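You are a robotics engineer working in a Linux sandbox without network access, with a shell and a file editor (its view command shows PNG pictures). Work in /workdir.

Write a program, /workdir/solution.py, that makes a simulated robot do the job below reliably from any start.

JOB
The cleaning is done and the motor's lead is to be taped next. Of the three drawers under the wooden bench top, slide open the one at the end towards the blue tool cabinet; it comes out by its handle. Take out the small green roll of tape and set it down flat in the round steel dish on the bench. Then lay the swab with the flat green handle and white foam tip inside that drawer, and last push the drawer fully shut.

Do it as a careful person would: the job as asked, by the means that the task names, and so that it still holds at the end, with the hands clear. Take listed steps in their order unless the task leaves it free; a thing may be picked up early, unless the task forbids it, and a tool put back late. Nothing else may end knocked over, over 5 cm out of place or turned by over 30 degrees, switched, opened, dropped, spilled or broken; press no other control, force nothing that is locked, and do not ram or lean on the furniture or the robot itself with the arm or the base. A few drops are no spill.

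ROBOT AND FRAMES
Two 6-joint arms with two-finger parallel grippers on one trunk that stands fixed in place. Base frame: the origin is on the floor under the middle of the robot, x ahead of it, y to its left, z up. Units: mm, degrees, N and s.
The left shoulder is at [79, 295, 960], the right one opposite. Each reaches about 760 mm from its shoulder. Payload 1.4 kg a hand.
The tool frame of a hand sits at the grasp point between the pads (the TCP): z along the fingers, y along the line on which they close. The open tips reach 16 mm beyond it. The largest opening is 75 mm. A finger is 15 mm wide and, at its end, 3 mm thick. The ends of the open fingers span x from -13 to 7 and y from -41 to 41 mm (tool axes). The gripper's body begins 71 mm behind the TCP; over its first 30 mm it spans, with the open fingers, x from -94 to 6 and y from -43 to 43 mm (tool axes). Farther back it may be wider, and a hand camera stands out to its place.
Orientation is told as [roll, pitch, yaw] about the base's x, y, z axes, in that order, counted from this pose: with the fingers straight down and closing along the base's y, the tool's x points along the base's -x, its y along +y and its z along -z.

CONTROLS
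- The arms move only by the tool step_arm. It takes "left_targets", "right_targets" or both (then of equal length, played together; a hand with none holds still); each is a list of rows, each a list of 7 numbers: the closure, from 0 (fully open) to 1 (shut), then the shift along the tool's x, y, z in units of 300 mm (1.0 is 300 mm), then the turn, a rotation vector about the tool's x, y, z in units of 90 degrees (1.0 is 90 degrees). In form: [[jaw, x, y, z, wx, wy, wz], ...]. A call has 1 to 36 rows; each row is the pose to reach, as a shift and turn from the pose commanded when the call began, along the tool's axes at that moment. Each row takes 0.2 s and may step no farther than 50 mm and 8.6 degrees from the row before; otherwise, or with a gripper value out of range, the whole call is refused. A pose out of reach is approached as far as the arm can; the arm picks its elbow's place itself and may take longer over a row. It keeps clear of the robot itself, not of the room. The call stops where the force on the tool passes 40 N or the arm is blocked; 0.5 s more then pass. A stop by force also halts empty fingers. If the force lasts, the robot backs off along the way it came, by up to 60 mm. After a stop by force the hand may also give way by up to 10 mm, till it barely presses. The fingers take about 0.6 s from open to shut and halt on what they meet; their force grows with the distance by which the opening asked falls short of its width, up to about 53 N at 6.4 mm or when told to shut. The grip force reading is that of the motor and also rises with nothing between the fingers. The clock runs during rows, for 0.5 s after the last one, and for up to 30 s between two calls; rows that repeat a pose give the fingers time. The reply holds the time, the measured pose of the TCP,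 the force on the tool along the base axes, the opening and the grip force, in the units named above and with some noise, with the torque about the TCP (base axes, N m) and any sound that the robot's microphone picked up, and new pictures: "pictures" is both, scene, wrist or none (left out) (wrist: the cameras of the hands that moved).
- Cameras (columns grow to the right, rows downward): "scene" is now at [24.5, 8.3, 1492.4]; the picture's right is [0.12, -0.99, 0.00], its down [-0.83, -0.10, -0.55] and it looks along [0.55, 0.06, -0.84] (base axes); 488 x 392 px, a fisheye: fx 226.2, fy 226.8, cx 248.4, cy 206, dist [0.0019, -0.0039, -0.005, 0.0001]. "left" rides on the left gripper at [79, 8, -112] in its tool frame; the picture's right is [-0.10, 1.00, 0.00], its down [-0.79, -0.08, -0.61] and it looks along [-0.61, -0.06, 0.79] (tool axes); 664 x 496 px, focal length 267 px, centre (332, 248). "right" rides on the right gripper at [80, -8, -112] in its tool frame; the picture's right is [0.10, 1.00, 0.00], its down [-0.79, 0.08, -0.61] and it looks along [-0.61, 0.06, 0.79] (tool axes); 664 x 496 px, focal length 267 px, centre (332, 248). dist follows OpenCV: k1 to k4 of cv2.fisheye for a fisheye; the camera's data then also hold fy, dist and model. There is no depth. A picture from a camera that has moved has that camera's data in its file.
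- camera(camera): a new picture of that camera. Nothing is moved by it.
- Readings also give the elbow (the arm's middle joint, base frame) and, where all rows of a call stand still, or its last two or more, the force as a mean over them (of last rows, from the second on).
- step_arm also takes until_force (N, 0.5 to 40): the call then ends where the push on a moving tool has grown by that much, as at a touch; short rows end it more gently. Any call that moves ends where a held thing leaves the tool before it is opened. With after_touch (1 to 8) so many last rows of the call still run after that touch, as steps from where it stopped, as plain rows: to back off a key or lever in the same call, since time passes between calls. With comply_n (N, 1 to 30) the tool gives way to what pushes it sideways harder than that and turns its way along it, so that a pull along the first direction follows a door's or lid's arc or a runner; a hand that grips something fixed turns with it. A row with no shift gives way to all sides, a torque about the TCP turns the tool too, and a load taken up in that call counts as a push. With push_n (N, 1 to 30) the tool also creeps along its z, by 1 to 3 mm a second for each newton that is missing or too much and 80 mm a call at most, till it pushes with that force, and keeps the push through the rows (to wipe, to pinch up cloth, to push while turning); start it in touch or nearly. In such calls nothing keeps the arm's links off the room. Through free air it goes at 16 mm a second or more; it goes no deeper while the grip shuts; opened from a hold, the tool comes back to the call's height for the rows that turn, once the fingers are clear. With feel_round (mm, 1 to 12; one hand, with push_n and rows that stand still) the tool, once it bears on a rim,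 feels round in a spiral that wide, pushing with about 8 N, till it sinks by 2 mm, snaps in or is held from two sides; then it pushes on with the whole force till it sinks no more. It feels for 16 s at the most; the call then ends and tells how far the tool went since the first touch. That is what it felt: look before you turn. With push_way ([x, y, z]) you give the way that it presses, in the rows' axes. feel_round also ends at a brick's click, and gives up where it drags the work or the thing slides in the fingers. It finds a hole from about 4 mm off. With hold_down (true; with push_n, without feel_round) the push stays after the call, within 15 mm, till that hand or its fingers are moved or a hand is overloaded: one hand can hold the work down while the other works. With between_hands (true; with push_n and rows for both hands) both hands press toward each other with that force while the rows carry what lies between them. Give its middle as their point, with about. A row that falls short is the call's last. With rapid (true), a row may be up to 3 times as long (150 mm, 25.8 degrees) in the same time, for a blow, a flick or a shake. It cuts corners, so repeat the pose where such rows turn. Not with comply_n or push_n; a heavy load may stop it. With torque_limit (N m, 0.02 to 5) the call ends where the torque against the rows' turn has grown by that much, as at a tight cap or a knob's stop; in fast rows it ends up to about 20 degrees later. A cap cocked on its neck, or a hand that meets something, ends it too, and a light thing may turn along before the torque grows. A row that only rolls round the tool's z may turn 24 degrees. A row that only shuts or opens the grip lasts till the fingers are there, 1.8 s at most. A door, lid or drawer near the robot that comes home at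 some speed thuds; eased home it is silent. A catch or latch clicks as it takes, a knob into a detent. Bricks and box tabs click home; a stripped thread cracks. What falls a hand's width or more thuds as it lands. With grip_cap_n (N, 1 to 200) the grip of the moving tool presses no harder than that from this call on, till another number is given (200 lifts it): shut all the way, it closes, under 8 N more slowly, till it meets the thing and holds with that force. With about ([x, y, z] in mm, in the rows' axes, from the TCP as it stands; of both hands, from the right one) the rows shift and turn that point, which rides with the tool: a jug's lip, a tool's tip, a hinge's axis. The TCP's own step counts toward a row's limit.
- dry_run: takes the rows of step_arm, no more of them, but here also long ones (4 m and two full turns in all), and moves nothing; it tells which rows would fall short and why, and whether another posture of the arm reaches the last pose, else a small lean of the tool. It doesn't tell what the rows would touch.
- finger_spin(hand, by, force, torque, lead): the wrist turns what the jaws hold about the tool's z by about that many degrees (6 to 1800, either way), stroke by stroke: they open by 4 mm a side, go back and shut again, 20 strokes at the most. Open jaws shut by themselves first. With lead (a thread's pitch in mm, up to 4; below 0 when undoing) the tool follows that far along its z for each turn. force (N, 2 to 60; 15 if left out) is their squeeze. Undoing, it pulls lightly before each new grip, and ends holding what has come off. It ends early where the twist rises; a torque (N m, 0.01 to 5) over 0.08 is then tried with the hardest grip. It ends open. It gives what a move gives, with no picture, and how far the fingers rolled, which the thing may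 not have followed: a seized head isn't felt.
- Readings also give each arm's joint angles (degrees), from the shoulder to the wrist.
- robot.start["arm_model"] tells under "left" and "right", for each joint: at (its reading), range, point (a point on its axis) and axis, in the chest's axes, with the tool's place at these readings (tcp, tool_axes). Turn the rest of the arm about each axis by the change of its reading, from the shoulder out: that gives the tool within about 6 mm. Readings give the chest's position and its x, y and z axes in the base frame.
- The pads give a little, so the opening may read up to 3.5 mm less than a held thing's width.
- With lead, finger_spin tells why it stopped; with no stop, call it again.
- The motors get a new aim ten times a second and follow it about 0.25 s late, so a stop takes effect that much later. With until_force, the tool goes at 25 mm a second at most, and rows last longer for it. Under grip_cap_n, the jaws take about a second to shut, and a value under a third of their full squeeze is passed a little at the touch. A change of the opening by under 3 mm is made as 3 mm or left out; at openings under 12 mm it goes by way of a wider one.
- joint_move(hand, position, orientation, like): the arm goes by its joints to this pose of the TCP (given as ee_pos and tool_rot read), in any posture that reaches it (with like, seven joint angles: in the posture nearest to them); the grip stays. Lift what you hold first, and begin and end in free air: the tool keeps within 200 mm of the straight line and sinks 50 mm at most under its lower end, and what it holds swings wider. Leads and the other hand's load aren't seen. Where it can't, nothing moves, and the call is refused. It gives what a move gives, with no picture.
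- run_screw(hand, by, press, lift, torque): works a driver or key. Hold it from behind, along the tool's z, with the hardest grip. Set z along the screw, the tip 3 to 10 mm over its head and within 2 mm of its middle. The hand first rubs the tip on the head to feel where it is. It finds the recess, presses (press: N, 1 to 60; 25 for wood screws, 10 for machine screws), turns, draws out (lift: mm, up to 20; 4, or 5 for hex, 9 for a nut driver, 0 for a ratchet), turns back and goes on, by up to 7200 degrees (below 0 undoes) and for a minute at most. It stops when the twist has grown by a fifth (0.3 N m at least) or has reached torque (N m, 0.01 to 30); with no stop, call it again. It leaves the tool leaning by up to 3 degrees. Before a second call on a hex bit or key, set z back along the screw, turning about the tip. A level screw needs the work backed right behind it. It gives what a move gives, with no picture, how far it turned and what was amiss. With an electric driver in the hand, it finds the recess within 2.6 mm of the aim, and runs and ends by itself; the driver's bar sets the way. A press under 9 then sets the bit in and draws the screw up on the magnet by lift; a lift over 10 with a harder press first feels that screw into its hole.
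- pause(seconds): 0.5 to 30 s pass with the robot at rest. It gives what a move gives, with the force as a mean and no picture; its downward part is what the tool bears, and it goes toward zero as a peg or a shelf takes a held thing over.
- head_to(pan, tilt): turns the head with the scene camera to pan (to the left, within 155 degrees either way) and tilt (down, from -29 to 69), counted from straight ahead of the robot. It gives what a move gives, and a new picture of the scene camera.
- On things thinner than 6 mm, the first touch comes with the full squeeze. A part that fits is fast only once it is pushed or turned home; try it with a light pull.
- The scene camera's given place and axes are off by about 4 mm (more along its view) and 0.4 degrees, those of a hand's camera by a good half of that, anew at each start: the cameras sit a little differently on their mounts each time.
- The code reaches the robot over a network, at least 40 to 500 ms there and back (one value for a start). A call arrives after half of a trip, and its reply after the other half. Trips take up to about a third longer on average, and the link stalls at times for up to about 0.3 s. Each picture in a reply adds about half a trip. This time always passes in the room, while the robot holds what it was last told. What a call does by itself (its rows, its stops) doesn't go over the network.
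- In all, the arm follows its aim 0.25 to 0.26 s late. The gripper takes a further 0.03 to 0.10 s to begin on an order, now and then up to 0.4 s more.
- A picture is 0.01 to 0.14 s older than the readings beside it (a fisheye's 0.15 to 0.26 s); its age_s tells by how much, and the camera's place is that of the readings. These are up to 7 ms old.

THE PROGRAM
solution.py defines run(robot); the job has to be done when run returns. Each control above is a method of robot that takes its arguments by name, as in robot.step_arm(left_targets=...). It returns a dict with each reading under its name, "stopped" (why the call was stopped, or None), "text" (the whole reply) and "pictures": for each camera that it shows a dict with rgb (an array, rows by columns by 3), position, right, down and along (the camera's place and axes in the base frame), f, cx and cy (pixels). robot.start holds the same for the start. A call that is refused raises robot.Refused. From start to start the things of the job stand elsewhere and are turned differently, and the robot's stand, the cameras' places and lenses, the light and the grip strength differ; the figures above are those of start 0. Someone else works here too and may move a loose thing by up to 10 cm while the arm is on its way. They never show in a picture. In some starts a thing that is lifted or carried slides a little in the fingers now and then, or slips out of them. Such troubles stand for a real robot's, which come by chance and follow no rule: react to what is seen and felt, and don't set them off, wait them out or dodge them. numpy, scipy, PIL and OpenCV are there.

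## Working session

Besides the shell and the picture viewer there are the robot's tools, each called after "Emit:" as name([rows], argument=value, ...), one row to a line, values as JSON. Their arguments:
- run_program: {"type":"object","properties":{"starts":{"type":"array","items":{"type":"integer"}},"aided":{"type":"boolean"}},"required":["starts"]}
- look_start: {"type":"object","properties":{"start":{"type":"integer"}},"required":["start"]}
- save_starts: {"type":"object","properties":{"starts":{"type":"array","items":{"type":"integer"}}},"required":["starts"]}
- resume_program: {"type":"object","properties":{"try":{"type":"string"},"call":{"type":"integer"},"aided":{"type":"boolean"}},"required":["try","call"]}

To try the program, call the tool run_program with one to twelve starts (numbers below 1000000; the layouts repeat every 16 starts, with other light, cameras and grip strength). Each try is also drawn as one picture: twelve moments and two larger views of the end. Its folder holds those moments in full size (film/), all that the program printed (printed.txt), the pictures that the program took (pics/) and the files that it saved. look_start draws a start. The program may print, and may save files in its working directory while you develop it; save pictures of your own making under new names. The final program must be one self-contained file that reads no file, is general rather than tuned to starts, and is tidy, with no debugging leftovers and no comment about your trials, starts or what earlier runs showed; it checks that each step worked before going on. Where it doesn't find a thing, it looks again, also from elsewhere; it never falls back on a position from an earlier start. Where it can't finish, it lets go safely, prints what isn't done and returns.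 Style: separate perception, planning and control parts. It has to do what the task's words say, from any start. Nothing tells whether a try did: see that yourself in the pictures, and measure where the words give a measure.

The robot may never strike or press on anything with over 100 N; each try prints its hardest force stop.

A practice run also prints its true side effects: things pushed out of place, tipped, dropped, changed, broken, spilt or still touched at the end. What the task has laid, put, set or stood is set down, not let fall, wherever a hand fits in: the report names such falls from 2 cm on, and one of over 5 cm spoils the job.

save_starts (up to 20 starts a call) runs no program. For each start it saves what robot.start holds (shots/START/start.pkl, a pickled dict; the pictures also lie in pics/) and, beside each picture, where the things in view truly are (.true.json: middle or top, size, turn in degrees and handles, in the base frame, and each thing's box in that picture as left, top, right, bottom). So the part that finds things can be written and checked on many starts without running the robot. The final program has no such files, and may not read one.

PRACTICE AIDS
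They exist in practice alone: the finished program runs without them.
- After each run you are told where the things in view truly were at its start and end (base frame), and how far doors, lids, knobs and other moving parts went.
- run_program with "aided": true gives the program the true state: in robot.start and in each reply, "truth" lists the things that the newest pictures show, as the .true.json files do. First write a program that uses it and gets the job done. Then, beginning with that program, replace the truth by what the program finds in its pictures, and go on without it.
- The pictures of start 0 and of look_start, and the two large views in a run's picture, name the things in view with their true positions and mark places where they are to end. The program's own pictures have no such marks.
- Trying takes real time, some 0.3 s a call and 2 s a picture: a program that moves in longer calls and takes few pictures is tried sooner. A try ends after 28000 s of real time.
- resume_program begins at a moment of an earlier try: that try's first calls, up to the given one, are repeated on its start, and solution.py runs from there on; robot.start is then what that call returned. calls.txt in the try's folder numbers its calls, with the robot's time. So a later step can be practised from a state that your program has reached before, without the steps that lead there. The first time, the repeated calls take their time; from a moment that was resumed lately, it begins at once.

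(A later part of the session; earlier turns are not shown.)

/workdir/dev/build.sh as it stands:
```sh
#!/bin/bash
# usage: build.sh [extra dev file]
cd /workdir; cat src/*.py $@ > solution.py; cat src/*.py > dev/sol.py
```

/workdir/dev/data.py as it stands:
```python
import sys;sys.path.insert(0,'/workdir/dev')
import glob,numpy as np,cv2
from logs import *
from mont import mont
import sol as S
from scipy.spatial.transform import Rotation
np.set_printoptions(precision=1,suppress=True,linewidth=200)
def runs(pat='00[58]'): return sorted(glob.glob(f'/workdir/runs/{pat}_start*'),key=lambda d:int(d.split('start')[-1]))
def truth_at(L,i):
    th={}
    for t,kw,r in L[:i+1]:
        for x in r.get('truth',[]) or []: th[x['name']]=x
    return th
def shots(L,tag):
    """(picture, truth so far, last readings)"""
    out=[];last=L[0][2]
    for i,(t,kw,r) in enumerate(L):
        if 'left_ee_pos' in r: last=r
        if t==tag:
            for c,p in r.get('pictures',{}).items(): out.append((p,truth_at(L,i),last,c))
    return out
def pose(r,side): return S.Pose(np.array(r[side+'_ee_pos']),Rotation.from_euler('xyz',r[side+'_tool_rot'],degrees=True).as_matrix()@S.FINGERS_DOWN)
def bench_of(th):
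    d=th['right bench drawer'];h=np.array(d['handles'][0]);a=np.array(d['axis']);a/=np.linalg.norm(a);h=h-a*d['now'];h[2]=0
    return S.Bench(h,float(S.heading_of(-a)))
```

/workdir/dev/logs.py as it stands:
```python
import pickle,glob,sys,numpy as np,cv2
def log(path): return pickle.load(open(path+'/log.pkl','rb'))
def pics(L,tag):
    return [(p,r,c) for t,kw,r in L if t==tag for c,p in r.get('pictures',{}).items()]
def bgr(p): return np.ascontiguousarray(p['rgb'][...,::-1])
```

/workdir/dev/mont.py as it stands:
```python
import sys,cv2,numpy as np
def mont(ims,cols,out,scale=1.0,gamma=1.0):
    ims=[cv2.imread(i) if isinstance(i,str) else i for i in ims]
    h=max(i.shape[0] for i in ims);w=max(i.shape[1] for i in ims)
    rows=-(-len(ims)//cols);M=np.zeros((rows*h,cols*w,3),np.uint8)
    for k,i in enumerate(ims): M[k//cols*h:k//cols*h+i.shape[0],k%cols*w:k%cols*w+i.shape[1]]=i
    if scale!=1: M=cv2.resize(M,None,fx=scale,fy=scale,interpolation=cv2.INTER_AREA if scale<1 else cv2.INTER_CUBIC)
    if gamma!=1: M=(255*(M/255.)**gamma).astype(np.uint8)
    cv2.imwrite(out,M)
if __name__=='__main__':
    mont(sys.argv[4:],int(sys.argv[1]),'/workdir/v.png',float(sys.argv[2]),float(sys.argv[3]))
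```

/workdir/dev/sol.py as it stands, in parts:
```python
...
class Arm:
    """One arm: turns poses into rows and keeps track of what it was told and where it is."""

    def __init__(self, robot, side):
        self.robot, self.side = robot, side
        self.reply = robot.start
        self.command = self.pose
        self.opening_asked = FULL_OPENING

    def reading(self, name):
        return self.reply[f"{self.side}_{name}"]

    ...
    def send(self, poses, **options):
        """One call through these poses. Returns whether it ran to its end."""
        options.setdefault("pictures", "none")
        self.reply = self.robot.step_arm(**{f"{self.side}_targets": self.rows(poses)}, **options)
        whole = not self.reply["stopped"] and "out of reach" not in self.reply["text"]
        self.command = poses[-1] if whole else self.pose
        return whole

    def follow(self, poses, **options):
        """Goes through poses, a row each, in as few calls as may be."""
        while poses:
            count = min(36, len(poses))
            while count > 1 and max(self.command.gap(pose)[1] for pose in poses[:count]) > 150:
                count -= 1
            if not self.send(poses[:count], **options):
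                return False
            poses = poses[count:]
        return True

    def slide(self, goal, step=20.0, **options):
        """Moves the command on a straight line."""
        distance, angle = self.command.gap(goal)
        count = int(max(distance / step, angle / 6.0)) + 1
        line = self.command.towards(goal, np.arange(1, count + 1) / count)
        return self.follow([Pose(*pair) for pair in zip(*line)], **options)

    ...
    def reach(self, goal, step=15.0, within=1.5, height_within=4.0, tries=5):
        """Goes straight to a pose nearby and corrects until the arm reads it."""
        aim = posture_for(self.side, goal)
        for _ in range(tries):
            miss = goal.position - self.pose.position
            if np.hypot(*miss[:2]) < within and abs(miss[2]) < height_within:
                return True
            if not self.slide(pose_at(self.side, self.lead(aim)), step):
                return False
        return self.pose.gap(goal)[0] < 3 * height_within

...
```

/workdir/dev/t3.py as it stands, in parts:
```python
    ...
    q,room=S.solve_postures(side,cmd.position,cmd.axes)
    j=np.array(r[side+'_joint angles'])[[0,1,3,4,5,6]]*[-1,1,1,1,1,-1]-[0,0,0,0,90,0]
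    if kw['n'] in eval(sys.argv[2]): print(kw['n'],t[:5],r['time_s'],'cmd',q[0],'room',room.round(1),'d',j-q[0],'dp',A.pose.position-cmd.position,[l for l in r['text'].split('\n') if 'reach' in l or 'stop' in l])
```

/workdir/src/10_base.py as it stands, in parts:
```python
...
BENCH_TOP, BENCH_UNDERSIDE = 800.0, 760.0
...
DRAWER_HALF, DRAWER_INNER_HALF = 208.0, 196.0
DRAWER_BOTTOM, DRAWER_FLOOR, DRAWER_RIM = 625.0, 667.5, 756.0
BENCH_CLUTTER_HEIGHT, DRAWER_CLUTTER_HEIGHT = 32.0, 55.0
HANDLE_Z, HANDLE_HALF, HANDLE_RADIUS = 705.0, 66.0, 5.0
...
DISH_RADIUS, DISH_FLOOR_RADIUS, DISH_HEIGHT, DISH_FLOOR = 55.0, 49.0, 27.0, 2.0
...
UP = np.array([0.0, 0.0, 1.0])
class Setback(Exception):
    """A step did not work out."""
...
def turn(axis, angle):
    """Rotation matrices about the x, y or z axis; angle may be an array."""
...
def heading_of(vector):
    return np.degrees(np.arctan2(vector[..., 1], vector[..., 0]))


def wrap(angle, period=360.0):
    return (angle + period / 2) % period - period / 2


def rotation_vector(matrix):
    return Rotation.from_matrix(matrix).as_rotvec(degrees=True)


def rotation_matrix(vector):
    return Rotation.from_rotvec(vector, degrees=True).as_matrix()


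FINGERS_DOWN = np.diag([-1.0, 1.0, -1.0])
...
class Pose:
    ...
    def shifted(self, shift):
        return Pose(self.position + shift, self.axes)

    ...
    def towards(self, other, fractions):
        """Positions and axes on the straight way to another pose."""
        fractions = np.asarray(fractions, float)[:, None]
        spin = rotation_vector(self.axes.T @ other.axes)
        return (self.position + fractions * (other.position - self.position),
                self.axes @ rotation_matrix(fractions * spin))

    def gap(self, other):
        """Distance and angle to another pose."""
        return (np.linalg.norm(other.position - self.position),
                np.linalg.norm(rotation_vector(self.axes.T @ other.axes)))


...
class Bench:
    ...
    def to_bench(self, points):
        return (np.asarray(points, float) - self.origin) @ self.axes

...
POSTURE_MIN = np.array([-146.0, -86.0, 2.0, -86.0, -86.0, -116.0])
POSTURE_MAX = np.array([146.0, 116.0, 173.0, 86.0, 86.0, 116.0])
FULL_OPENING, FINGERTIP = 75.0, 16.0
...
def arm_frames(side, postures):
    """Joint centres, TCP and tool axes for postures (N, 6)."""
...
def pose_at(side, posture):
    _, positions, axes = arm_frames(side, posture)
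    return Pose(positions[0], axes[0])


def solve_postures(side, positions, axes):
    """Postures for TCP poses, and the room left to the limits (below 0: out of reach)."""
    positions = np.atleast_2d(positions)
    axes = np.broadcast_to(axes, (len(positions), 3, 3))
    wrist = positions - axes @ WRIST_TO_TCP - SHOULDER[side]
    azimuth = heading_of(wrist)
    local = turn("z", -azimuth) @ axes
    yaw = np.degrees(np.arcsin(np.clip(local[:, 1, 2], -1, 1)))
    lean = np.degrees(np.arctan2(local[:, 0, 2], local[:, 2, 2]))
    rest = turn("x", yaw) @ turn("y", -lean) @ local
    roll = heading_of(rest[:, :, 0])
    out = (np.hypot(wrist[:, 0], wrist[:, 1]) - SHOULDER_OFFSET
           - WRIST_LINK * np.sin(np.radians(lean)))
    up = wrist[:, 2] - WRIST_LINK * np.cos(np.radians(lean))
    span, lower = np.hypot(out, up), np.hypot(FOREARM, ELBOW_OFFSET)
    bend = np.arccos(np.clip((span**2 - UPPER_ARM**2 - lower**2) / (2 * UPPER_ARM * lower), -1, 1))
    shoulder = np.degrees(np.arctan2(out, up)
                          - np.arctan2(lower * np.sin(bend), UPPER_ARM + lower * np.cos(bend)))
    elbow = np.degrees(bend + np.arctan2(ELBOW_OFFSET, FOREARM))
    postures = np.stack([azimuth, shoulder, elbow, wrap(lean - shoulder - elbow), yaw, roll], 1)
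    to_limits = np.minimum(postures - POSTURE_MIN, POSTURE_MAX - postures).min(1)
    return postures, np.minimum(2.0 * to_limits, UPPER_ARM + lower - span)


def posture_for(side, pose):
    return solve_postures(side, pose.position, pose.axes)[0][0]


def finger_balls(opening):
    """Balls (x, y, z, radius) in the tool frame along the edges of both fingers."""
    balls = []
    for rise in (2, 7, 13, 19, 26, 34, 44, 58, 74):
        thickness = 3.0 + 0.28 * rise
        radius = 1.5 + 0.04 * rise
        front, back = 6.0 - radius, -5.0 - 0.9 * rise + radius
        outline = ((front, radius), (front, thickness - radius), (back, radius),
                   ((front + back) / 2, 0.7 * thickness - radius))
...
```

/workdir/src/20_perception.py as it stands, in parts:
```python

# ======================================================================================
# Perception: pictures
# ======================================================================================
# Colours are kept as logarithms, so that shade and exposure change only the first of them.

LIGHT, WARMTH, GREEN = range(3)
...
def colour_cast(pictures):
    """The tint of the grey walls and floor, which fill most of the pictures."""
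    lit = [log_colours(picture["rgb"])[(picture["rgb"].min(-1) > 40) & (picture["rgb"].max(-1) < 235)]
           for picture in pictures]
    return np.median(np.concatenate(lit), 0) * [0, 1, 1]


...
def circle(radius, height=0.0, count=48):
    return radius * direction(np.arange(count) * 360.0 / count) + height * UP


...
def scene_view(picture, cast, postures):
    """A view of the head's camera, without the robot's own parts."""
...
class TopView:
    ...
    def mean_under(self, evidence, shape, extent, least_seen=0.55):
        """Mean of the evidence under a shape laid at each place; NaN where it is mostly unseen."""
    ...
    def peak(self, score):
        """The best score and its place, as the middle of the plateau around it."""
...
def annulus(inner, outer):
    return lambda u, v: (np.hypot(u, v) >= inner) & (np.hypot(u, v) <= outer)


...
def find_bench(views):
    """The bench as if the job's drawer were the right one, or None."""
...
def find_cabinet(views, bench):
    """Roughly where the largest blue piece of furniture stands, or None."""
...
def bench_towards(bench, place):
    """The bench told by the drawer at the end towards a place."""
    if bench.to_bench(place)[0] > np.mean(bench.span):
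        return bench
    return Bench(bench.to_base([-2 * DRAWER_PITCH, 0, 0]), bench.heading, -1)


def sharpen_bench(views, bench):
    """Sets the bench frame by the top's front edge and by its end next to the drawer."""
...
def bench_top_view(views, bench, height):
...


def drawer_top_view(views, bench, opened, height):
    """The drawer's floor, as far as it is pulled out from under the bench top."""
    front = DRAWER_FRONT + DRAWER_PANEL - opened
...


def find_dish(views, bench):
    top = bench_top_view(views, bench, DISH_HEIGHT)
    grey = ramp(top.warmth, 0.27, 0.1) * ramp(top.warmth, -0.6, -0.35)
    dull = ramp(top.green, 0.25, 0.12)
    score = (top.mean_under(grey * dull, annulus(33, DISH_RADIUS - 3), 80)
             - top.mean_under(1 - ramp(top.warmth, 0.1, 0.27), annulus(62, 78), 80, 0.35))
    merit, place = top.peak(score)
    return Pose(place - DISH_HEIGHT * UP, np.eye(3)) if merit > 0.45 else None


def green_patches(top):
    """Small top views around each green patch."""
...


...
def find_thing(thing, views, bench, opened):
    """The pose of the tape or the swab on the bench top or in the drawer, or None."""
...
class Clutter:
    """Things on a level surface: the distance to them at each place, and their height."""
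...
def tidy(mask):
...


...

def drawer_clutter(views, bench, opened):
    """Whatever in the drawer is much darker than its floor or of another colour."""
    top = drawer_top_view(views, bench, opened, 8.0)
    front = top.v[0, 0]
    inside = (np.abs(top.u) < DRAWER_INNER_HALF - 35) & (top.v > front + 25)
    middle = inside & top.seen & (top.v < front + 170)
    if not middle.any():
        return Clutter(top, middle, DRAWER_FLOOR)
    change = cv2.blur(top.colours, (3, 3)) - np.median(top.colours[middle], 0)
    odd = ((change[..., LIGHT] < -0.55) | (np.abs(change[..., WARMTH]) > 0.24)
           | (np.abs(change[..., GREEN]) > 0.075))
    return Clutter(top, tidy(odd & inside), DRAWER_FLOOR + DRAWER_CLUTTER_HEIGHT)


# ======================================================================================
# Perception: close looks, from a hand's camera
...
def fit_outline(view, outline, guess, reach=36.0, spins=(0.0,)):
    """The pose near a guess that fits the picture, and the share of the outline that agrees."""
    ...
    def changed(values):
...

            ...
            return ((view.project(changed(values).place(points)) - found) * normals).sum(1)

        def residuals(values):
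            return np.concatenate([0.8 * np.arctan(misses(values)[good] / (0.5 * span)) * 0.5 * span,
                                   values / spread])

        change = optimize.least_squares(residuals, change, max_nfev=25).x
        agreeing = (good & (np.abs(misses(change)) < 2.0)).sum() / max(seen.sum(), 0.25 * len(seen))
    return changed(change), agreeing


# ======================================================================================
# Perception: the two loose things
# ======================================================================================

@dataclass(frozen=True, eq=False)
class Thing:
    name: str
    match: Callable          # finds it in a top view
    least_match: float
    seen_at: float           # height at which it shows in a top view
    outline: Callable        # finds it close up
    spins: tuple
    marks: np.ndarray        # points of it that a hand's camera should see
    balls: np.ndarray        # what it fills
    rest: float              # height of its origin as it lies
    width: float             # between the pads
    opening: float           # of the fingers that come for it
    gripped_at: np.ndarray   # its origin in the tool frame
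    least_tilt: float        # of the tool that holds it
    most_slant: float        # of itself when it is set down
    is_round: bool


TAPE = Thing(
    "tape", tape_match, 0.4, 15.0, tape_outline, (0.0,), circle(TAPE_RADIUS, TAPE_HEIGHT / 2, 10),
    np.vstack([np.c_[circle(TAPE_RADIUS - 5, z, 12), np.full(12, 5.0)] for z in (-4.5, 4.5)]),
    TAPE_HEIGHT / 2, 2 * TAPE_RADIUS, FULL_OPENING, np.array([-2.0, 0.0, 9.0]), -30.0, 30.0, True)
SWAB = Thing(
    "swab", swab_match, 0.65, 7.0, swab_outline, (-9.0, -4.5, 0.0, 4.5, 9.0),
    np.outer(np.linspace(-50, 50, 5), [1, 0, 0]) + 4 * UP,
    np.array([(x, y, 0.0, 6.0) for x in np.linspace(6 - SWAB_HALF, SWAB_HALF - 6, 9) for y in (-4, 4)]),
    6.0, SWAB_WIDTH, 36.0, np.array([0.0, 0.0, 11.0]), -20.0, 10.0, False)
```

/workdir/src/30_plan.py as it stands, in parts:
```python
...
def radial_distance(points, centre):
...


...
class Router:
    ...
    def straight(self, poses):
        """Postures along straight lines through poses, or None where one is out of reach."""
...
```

```bash
cd /workdir; ls runs | head -40; cat > src/50_control.py <<'E'


# ======================================================================================
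# Control
# ======================================================================================
# The joints are soft and stick: each comes to rest short of its command, by an amount
# that depends on which way it was turning. Commands therefore lead the aim.

LEAD_FORWARD = np.array([0.3, 0.55, 0.45, 0.4, 0.25, 0.3])
LEAD_BACKWARD = np.array([0.3, 0.9, 1.0, 0.4, 0.25, 0.3])
LEAD_AGAINST_SAG = np.array([0.0, -0.9, -1.0, 0.0, 0.0, 0.0])
GRIP_FORCE = 30.0


class Arm:
    """One arm: turns poses into rows and keeps track of what it was told and where it is."""

    def __init__(self, robot, side):
        self.robot, self.side = robot, side
        self.reply = robot.start
        self.command = self.pose
        self.command_is_known = False
        self.opening_asked = FULL_OPENING
        self.way_out = []       # poses through which it leaves the tight place it is in

    def reading(self, name):
        return self.reply[f"{self.side}_{name}"]

    @property
    def pose(self):
        angles = Rotation.from_euler("xyz", self.reading("tool_rot"), degrees=True)
        return Pose(np.array(self.reading("ee_pos")), angles.as_matrix() @ FINGERS_DOWN)

    @property
    def posture(self):
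        return posture_for(self.side, self.pose)

    @property
    def opening(self):
        return self.reading("opening")

    def holds(self, width):
        return self.opening_asked == 0 and width - 6.0 < self.opening < width + 4.0

    def rows(self, poses):
        closure = float(np.clip(1 - self.opening_asked / FULL_OPENING, 0, 1))
        back = self.command.axes.T
        return [[closure, *map(float, back @ (pose.position - self.command.position) / 300.0),
                 *map(float, rotation_vector(back @ pose.axes) / 90.0)] for pose in poses]

    def send(self, poses, **options):
        """One call through these poses."""
        self.reply = self.robot.step_arm(**{f"{self.side}_targets": self.rows(poses)},
                                         pictures="none", **options)
        self.command = poses[-1]
        if self.reply["stopped"] or "out of reach" in self.reply["text"]:
            self.command, self.command_is_known = self.pose, False
            raise Setback(f"the {self.side} arm fell short ({self.reply['stopped'] or 'out of reach'})")

    def follow(self, poses):
        """Goes through poses, a row each, in as few calls as may be."""
        while poses:
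            count = min(36, len(poses))
            while count > 1 and max(self.command.gap(pose)[1] for pose in poses[:count]) > 150:
                count -= 1
            self.send(poses[:count])
            poses = poses[count:]

    def slide(self, goal, step=20.0):
        """Moves the command on a straight line."""
        distance, angle = self.command.gap(goal)
        count = int(max(distance / step, angle / 6.0)) + 1
        line = self.command.towards(goal, np.arange(1, count + 1) / count)
        self.follow([Pose(*pair) for pair in zip(*line)])

    def travel(self, path, step=36.0):
        """Follows a path of postures, rather above than below it, starting and ending gently."""
        path = np.vstack([posture_for(self.side, self.command), bounded(path[1:] + LEAD_AGAINST_SAG)])
        _, positions, axes = arm_frames(self.side, path)
        shifts = np.linalg.norm(np.diff(positions, axis=0), axis=1) / step
        turns = np.linalg.norm(rotation_vector(np.swapaxes(axes[:-1], 1, 2) @ axes[1:]), axis=1)
        swings = np.abs(np.diff(path, axis=0)).max(1)
        progress = np.append(0, np.cumsum(np.max([shifts, turns / 7.5, swings / 9.0], 0) + 1e-9))
        paces = np.ones(int(progress[-1]) + 3)
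        paces[[0, -1]] = 0.4
        marks = np.cumsum(paces) / paces.sum() * progress[-1]
        rows = np.stack([np.interp(marks, progress, joint) for joint in path.T], 1)
        _, positions, axes = arm_frames(self.side, rows)
        self.follow([Pose(*pair) for pair in zip(positions, axes)])

    def settle_command(self):
        """In free air, tells the arm a pose outright, so that its command is known again."""
        if not self.command_is_known:
            pose = self.pose
            self.reply = self.robot.joint_move(hand=self.side, position=self.reading("ee_pos"),
                                               orientation=self.reading("tool_rot"),
                                               like=self.reading("joint angles"))
            self.command, self.command_is_known = pose, True

    def lead(self, goal):
        """The command that brings each joint to where it is at the goal."""
        aim, now = posture_for(self.side, goal), self.posture
        commanded = posture_for(self.side, self.command)
        sense = np.sign(aim - now)
        least = np.where(sense > 0, LEAD_FORWARD, LEAD_BACKWARD)
        push = sense * np.clip(sense * (commanded - now), least, 2.5 * least)
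        return pose_at(self.side, bounded(np.where(np.abs(aim - now) > 0.08, aim + push, commanded)))

    def reach(self, goal, within=1.5, height_within=4.0, step=15.0):
        """Goes straight to a pose nearby and corrects until the arm reads it."""
        for _ in range(4):
            miss = goal.position - self.pose.position
            if np.hypot(*miss[:2]) < within and abs(miss[2]) < height_within and self.pose.gap(goal)[1] < 2.5:
                return
            self.slide(self.lead(goal), step)

    def creep(self, goal, way, beyond, step=7.0):
        """Goes along a way to a goal, and a little beyond, until the hand is held up.

        Returns how far before the goal that was, or None if it met nothing."""
        def short():
            return (goal.position - self.pose.position) @ way

        stalls = 0
        while stalls < 2:
            before = short()
            if before < -beyond:
                return None
            advance = max(step, before - 12.0) + 0.6 * step * stalls
            self.slide(self.lead(goal.shifted((advance - before) * way)), 10.0)
            stalls = stalls + 1 if before - short() < 0.25 * step else 0
        return short()

    def ease_off(self, way):
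        """Takes the press along a way off what the hand bears on."""
        press = (self.command.position - self.pose.position) @ way
        self.slide(self.command.shifted(-max(press, 0.0) * way))

    def set_opening(self, opening):
        self.opening_asked = opening
        self.send([self.command] * 3, grip_cap_n=GRIP_FORCE)

    def back_out(self):
        while self.way_out:
            self.slide(self.lead(self.way_out.pop()), 15.0)
E
python3 - <<'E'
s=open('/workdir/src/10_base.py').read()
s=s.replace('''def posture_for(side, pose):
    return solve_postures(side, pose.position, pose.axes)[0][0]
''','''def posture_for(side, pose):
    return solve_postures(side, pose.position, pose.axes)[0][0]


def room_at(side, pose):
    return solve_postures(side, pose.position, pose.axes)[1][0]


def bounded(postures):
    """Within the joints' ranges, and with the elbow not quite straight."""
    return np.clip(postures, np.maximum(POSTURE_MIN - 1, [-180, -180, 21, -180, -180, -180]), POSTURE_MAX + 1)
''')
open('/workdir/src/10_base.py','w').write(s)
s=open('/workdir/src/20_perception.py').read()
old=s[s.index('def drawer_clutter'):s.index('''

# ======================================================================================
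# Perception: close looks''')]
new='''def drawer_clutter(views, bench, opened):
    """What lies in the drawer: coloured rolls of tape, which are low, and dark things, which are not."""
    top = drawer_top_view(views, bench, opened, 8.0)
    front = top.v[0, 0]
    inside = (np.abs(top.u) < DRAWER_INNER_HALF - 35) & (top.v > front + 25)
    middle = inside & top.seen & (top.v < front + 170)
    if not middle.any():
        return ()
    change = cv2.blur(top.colours, (3, 3)) - np.median(top.colours[middle], 0)
    dark = change[..., LIGHT] < -0.55
    coloured = (np.abs(change[..., WARMTH]) > 0.24) | (np.abs(change[..., GREEN]) > 0.075)
    rolls = ndimage.binary_dilation(tidy(coloured & ~dark & inside), iterations=6)
    return (Clutter(top, tidy((dark | coloured) & inside), DRAWER_FLOOR + ROLL_HEIGHT),
            Clutter(top, tidy(dark & inside & ~rolls), DRAWER_FLOOR + DRAWER_CLUTTER_HEIGHT))
'''
s=s.replace(old,new)
s=s.replace('''    score = (top.mean_under(grey * dull, annulus(33, DISH_RADIUS - 3), 80)
''','''    score = (top.mean_under(np.maximum(grey * dull, 0.5 * (1 - dull)), annulus(33, DISH_RADIUS - 3), 80)
''')
s=s.replace('''    return changed(change), agreeing

''','''    return changed(change), agreeing


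@dataclass(frozen=True)
class Sighting:
    """Where a thing lies for one hand, and the turn by which that hand is read askew."""
    pose: Pose
    skew: np.ndarray

    def as_seen_from(self, tool):
        return Pose(tool.position + self.skew @ (self.pose.position - tool.position), self.skew @ self.pose.axes)


def sight(view, tool, outline, expected, spins=(0.0,), reach=36.0):
    """A new sighting of a thing that lies level, near an expected one, or None.

    A round thing tells which way is up; a long one, which comes with spins to try, tells its heading."""
    found, agreeing = fit_outline(view, outline, expected.as_seen_from(tool), reach, spins)
    if agreeing < 0.55:
        return None
    if len(spins) > 1:
        skew, axes = expected.skew, turn("z", heading_of(expected.skew.T @ found.axes[:, 0]))
    else:
        lean = np.degrees(np.cross(UP, found.axes[:, 2]))
        skew, axes = rotation_matrix(lean / max(np.linalg.norm(lean) / 8.0, 1.0)), expected.pose.axes
    return Sighting(Pose(tool.position + skew.T @ (found.position - tool.position), axes), skew)


def search_dish(view, tool, expected):
    """Looks for the dish at its expected place and then in rings around it."""
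    for radius, count in ((0.0, 1), (55.0, 6), (100.0, 12)):
        for shift in circle(radius, count=count):
            seen = sight(view, tool, dish_outline, replace(expected, pose=expected.pose.shifted(shift)))
            seen = seen and sight(view, tool, dish_outline, seen, reach=9.0)
            if seen and abs(seen.pose.position[2] - BENCH_TOP) < 40.0:
                return seen
    return None

''')
open('/workdir/src/20_perception.py','w').write(s)
s=open('/workdir/src/10_base.py').read()
s=s.replace("BENCH_CLUTTER_HEIGHT, DRAWER_CLUTTER_HEIGHT = 32.0, 55.0","BENCH_CLUTTER_HEIGHT, DRAWER_CLUTTER_HEIGHT, ROLL_HEIGHT = 32.0, 62.0, 28.0")
open('/workdir/src/10_base.py','w').write(s)
E
cat > dev/p1.py <<'E'
from data import *
import time
ims=[];ims2=[]
for d in runs():
    L=log(d);sv=shots(L,'survey');th=sv[0][1];tb=bench_of(sv[-1][1]);th=sv[-1][1]
    cast=S.colour_cast([x[0] for x in sv]);post=lambda r:{s:S.posture_for(s,pose(r,s)) for s in S.SIDES}
    t0=time.time();V=[S.scene_view(x[0],cast,post(x[2])) for x in sv]
    b0=S.find_bench(V);cab=S.find_cabinet(V,b0);b=S.sharpen_bench(V,S.bench_towards(b0,cab));t1=time.time()
    hs=shots(L,'handle_scene')[0];V2=[S.scene_view(hs[0],cast,post(hs[2]))]
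    dish=S.find_dish(V2,b);sw=S.find_thing(S.SWAB,V2,b,0);t2=time.time()
    ms=lambda thing,top:np.round(sorted([thing.match(p)[0] for p in S.green_patches(top)])[::-1][:2],2).tolist()
    e=lambda P,n:(P.position-th[n]['centre'])[:2]@tb.axes[:2,:2] if P else None
    out=f"{d[-2:]} fine {tb.to_bench(b.origin)[:2]} {S.wrap(b.heading-tb.heading):.1f} dish {e(dish,'steel parts dish')} swab {ms(S.SWAB,S.bench_top_view(V2,b,7))} {e(sw,'foam swab')} {S.wrap(S.heading_of(sw.axes[:,0])-th['foam swab']['yaw']) if sw else 999:.0f} notape {ms(S.TAPE,S.bench_top_view(V2,b,15))}"
    def pic(Cs):
        im=np.nan_to_num(np.exp(Cs[0].top_view.light));im=cv2.cvtColor(np.uint8(np.clip(im/np.percentile(im,95)*220,0,255)),cv2.COLOR_GRAY2BGR)
        for C,k in zip(Cs,(1,2)): im[C.covered,k]=255
        return im[::-1]
    sh=shots(L,'drawer_scene')
    if sh:
        p,th,r,_=sh[0];o=th['right bench drawer']['now'];V3=[S.scene_view(p,cast,post(r))]
        T=S.find_thing(S.TAPE,V3,b,o);out+=f" tape {ms(S.TAPE,S.drawer_top_view(V3,b,o,15))} {e(T,'insulating tape')} noswab {ms(S.SWAB,S.drawer_top_view(V3,b,o,7))}"
        ims2.append(pic(S.drawer_clutter(V3,b,o)))
    print(out)
mont(ims2,7,'/workdir/v2.png',1.5)
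E
dev/build.sh; cd dev; python3 p1.py
```

```text
002_start2
003_start2
004_start2
005_start16
005_start17
005_start22
005_start23
006_start3
007_start3
008_start18
008_start19
008_start20
008_start21
008_start24
008_start25
008_start26
008_start27
008_start28
008_start29
008_start30
008_start31
009_start2
16 fine [1.2 0.7] 0.3 dish [ 7.3 -4.4] swab [1.2000000476837158, 0.4300000071525574] [2.6 2.7] 0 notape [0.3799999952316284, 0.12999999523162842] tape [0.7699999809265137] [-0.7  1. ] noswab [0.5]
17 fine [-7.6  1.8] -0.0 dish [ 5.7 -5.8] swab [1.25, 0.6200000047683716] [-7.5  3. ] -1 notape [0.47999998927116394, 0.1599999964237213] tape [0.7300000190734863] [-3.1 -1. ] noswab [0.47999998927116394]
18 fine [  1.5 -12.6] 0.7 dish [  9.2 -18.2] swab [1.309999942779541, 0.6499999761581421] [  1.9 -11.6] -0 notape [0.41999998688697815, 0.14000000059604645] tape [0.9399999976158142] [ 2.7 -9.5] noswab [0.5600000023841858]
19 fine [-1.3  1. ] 0.7 dish [-1.4  2.9] swab [1.340000033378601, 0.550000011920929] [-5.1  3.1] -3 notape [0.38999998569488525, 0.1599999964237213] tape [0.8899999856948853] [-2.8  2.8] noswab [0.5299999713897705]
20 fine [1.2 3.5] 0.4 dish [1.8 3.6] swab [1.350000023841858, 0.4099999964237213] [1.4 5.6] 1 notape [0.38999998569488525, 0.17000000178813934] tape [0.8299999833106995] [6.  3.9] noswab [0.44999998807907104]
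21 fine [7.  2.7] 0.5 dish [7.3 3.3] swab [1.2899999618530273, 0.6200000047683716] [-0.1  8.1] -0 notape [0.44999998807907104, 0.12999999523162842]
22 fine [ 2. 10.] 0.3 dish [ 8.8 10.7] swab [1.340000033378601, 0.5199999809265137] [ 6.5 12.6] 4 notape [0.38999998569488525, 0.12999999523162842] tape [0.800000011920929, 0.029999999329447746] [14.4  9.9] noswab [0.5299999713897705, 0.3700000047683716]
23 fine [7.1 3.1] -0.1 dish [10.7 -0.6] swab [1.2000000476837158, 0.4000000059604645] [ 7.1 11.4] -2 notape [0.3799999952316284, 0.1599999964237213] tape [0.6299999952316284] [10.9  0. ] noswab [0.4000000059604645]
24 fine [ -3.6 -12.1] 0.7 dish [ -0.6 -12.9] swab [1.2899999618530273, 0.5099999904632568] [ -6.1 -10. ] -1 notape [0.4300000071525574, 0.14000000059604645] tape [0.949999988079071] [ -4.9 -11.5] noswab [0.5600000023841858]
25 fine [ 4.6 13.6] 1.0 dish [ 3.4 10.9] swab [1.2699999809265137, 0.5299999713897705] [ 2.3 13.6] -2 notape [0.3799999952316284, 0.14000000059604645] tape [0.6499999761581421] [ 7.5 14. ] noswab [0.550000011920929]
26 fine [1.1 6.4] 1.0 dish [-0.1  7.1] swab [1.2300000190734863, 0.5] [-5.6 10.2] 2 notape [0.3799999952316284, 0.1599999964237213] tape [0.8100000023841858] [2.3 7. ] noswab [0.550000011920929]
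27 fine [-6.7 -3.9] 0.8 dish [-5.7 -7. ] swab [1.2100000381469727, 0.6600000262260437] [-13.6  -0.6] -1 notape [0.4300000071525574, 0.14000000059604645] tape [0.9599999785423279] [-8.4 -4.2] noswab [0.5199999809265137]
28 fine [-1.6 -6.4] 0.4 dish [ 4.4 -4.7] swab [1.2899999618530273, 0.6299999952316284] [-5.6  0.2] -2 notape [0.4699999988079071, 0.15000000596046448] tape [0.8899999856948853] [-1.8 -3.9] noswab [0.5799999833106995]
29 fine [-5.   2.6] 0.7 dish [-5.9  4. ] swab [1.3200000524520874, 0.6000000238418579] [-9.5  6.3] 2 notape [0.44999998807907104, 0.14000000059604645]
30 fine [3.2 4.5] 0.2 dish [8.5 1.4] swab [1.3300000429153442, 0.5899999737739563] [4.3 8.4] -1 notape [0.41999998688697815, 0.1599999964237213] tape [0.7599999904632568, 0.03999999910593033] [1.7 9.8] noswab [0.5899999737739563]
31 fine [ 2.  -1.5] 0.2 dish [ 7.6 -0.1] swab [1.2000000476837158, 0.6399999856948853] [-0.1  1.8] 0 notape [0.4300000071525574, 0.14000000059604645]
```

View /workdir/v2.png

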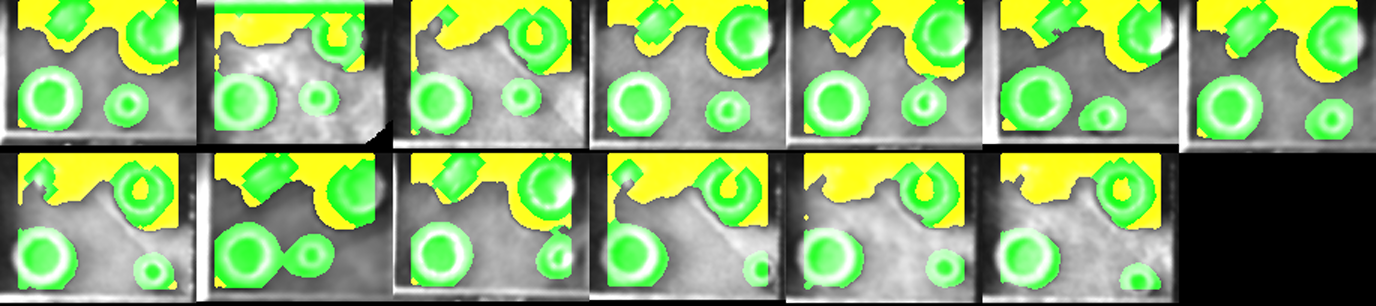

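```bash
cd /workdir; python3 - <<'E'
s=open('/workdir/src/20_perception.py').read()
old=s[s.index('    dark = change[..., LIGHT] < -0.55'):s.index('''

# ======================================================================================
# Perception: close looks''')]
new='''    dark = change[..., LIGHT] < -0.55
    odd = inside & (dark | (np.abs(change[..., WARMTH]) > 0.24) | (np.abs(change[..., GREEN]) > 0.075))
    blue = (change[..., WARMTH] < -0.12) & (change[..., GREEN] < -0.03) & ~dark
    merit, middle = top.peak(top.mean_under(blue, annulus(42, 54), 54))
    roll = radial_distance(top.points, middle) < (78.0 if merit > 0.5 else 0.0)
    return (Clutter(top, tidy(odd & roll), DRAWER_FLOOR + ROLL_HEIGHT),
            Clutter(top, ndimage.binary_opening(tidy(odd & ~roll), iterations=3), DRAWER_FLOOR + DRAWER_CLUTTER_HEIGHT))
'''
s=s.replace(old,new)
s=s.replace('"""What lies in the drawer: coloured rolls of tape, which are low, and dark things, which are not."""','"""What is darker than the drawer\'s floor or of another colour; a blue roll of masking tape is low."""')
s=s.replace('tape_match, 0.4,','tape_match, 0.55,').replace('swab_match, 0.65,','swab_match, 0.85,')
open('/workdir/src/20_perception.py','w').write(s)
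E
dev/build.sh; cd dev; python3 p1.py > /dev/null
```

```text
(no output)
```

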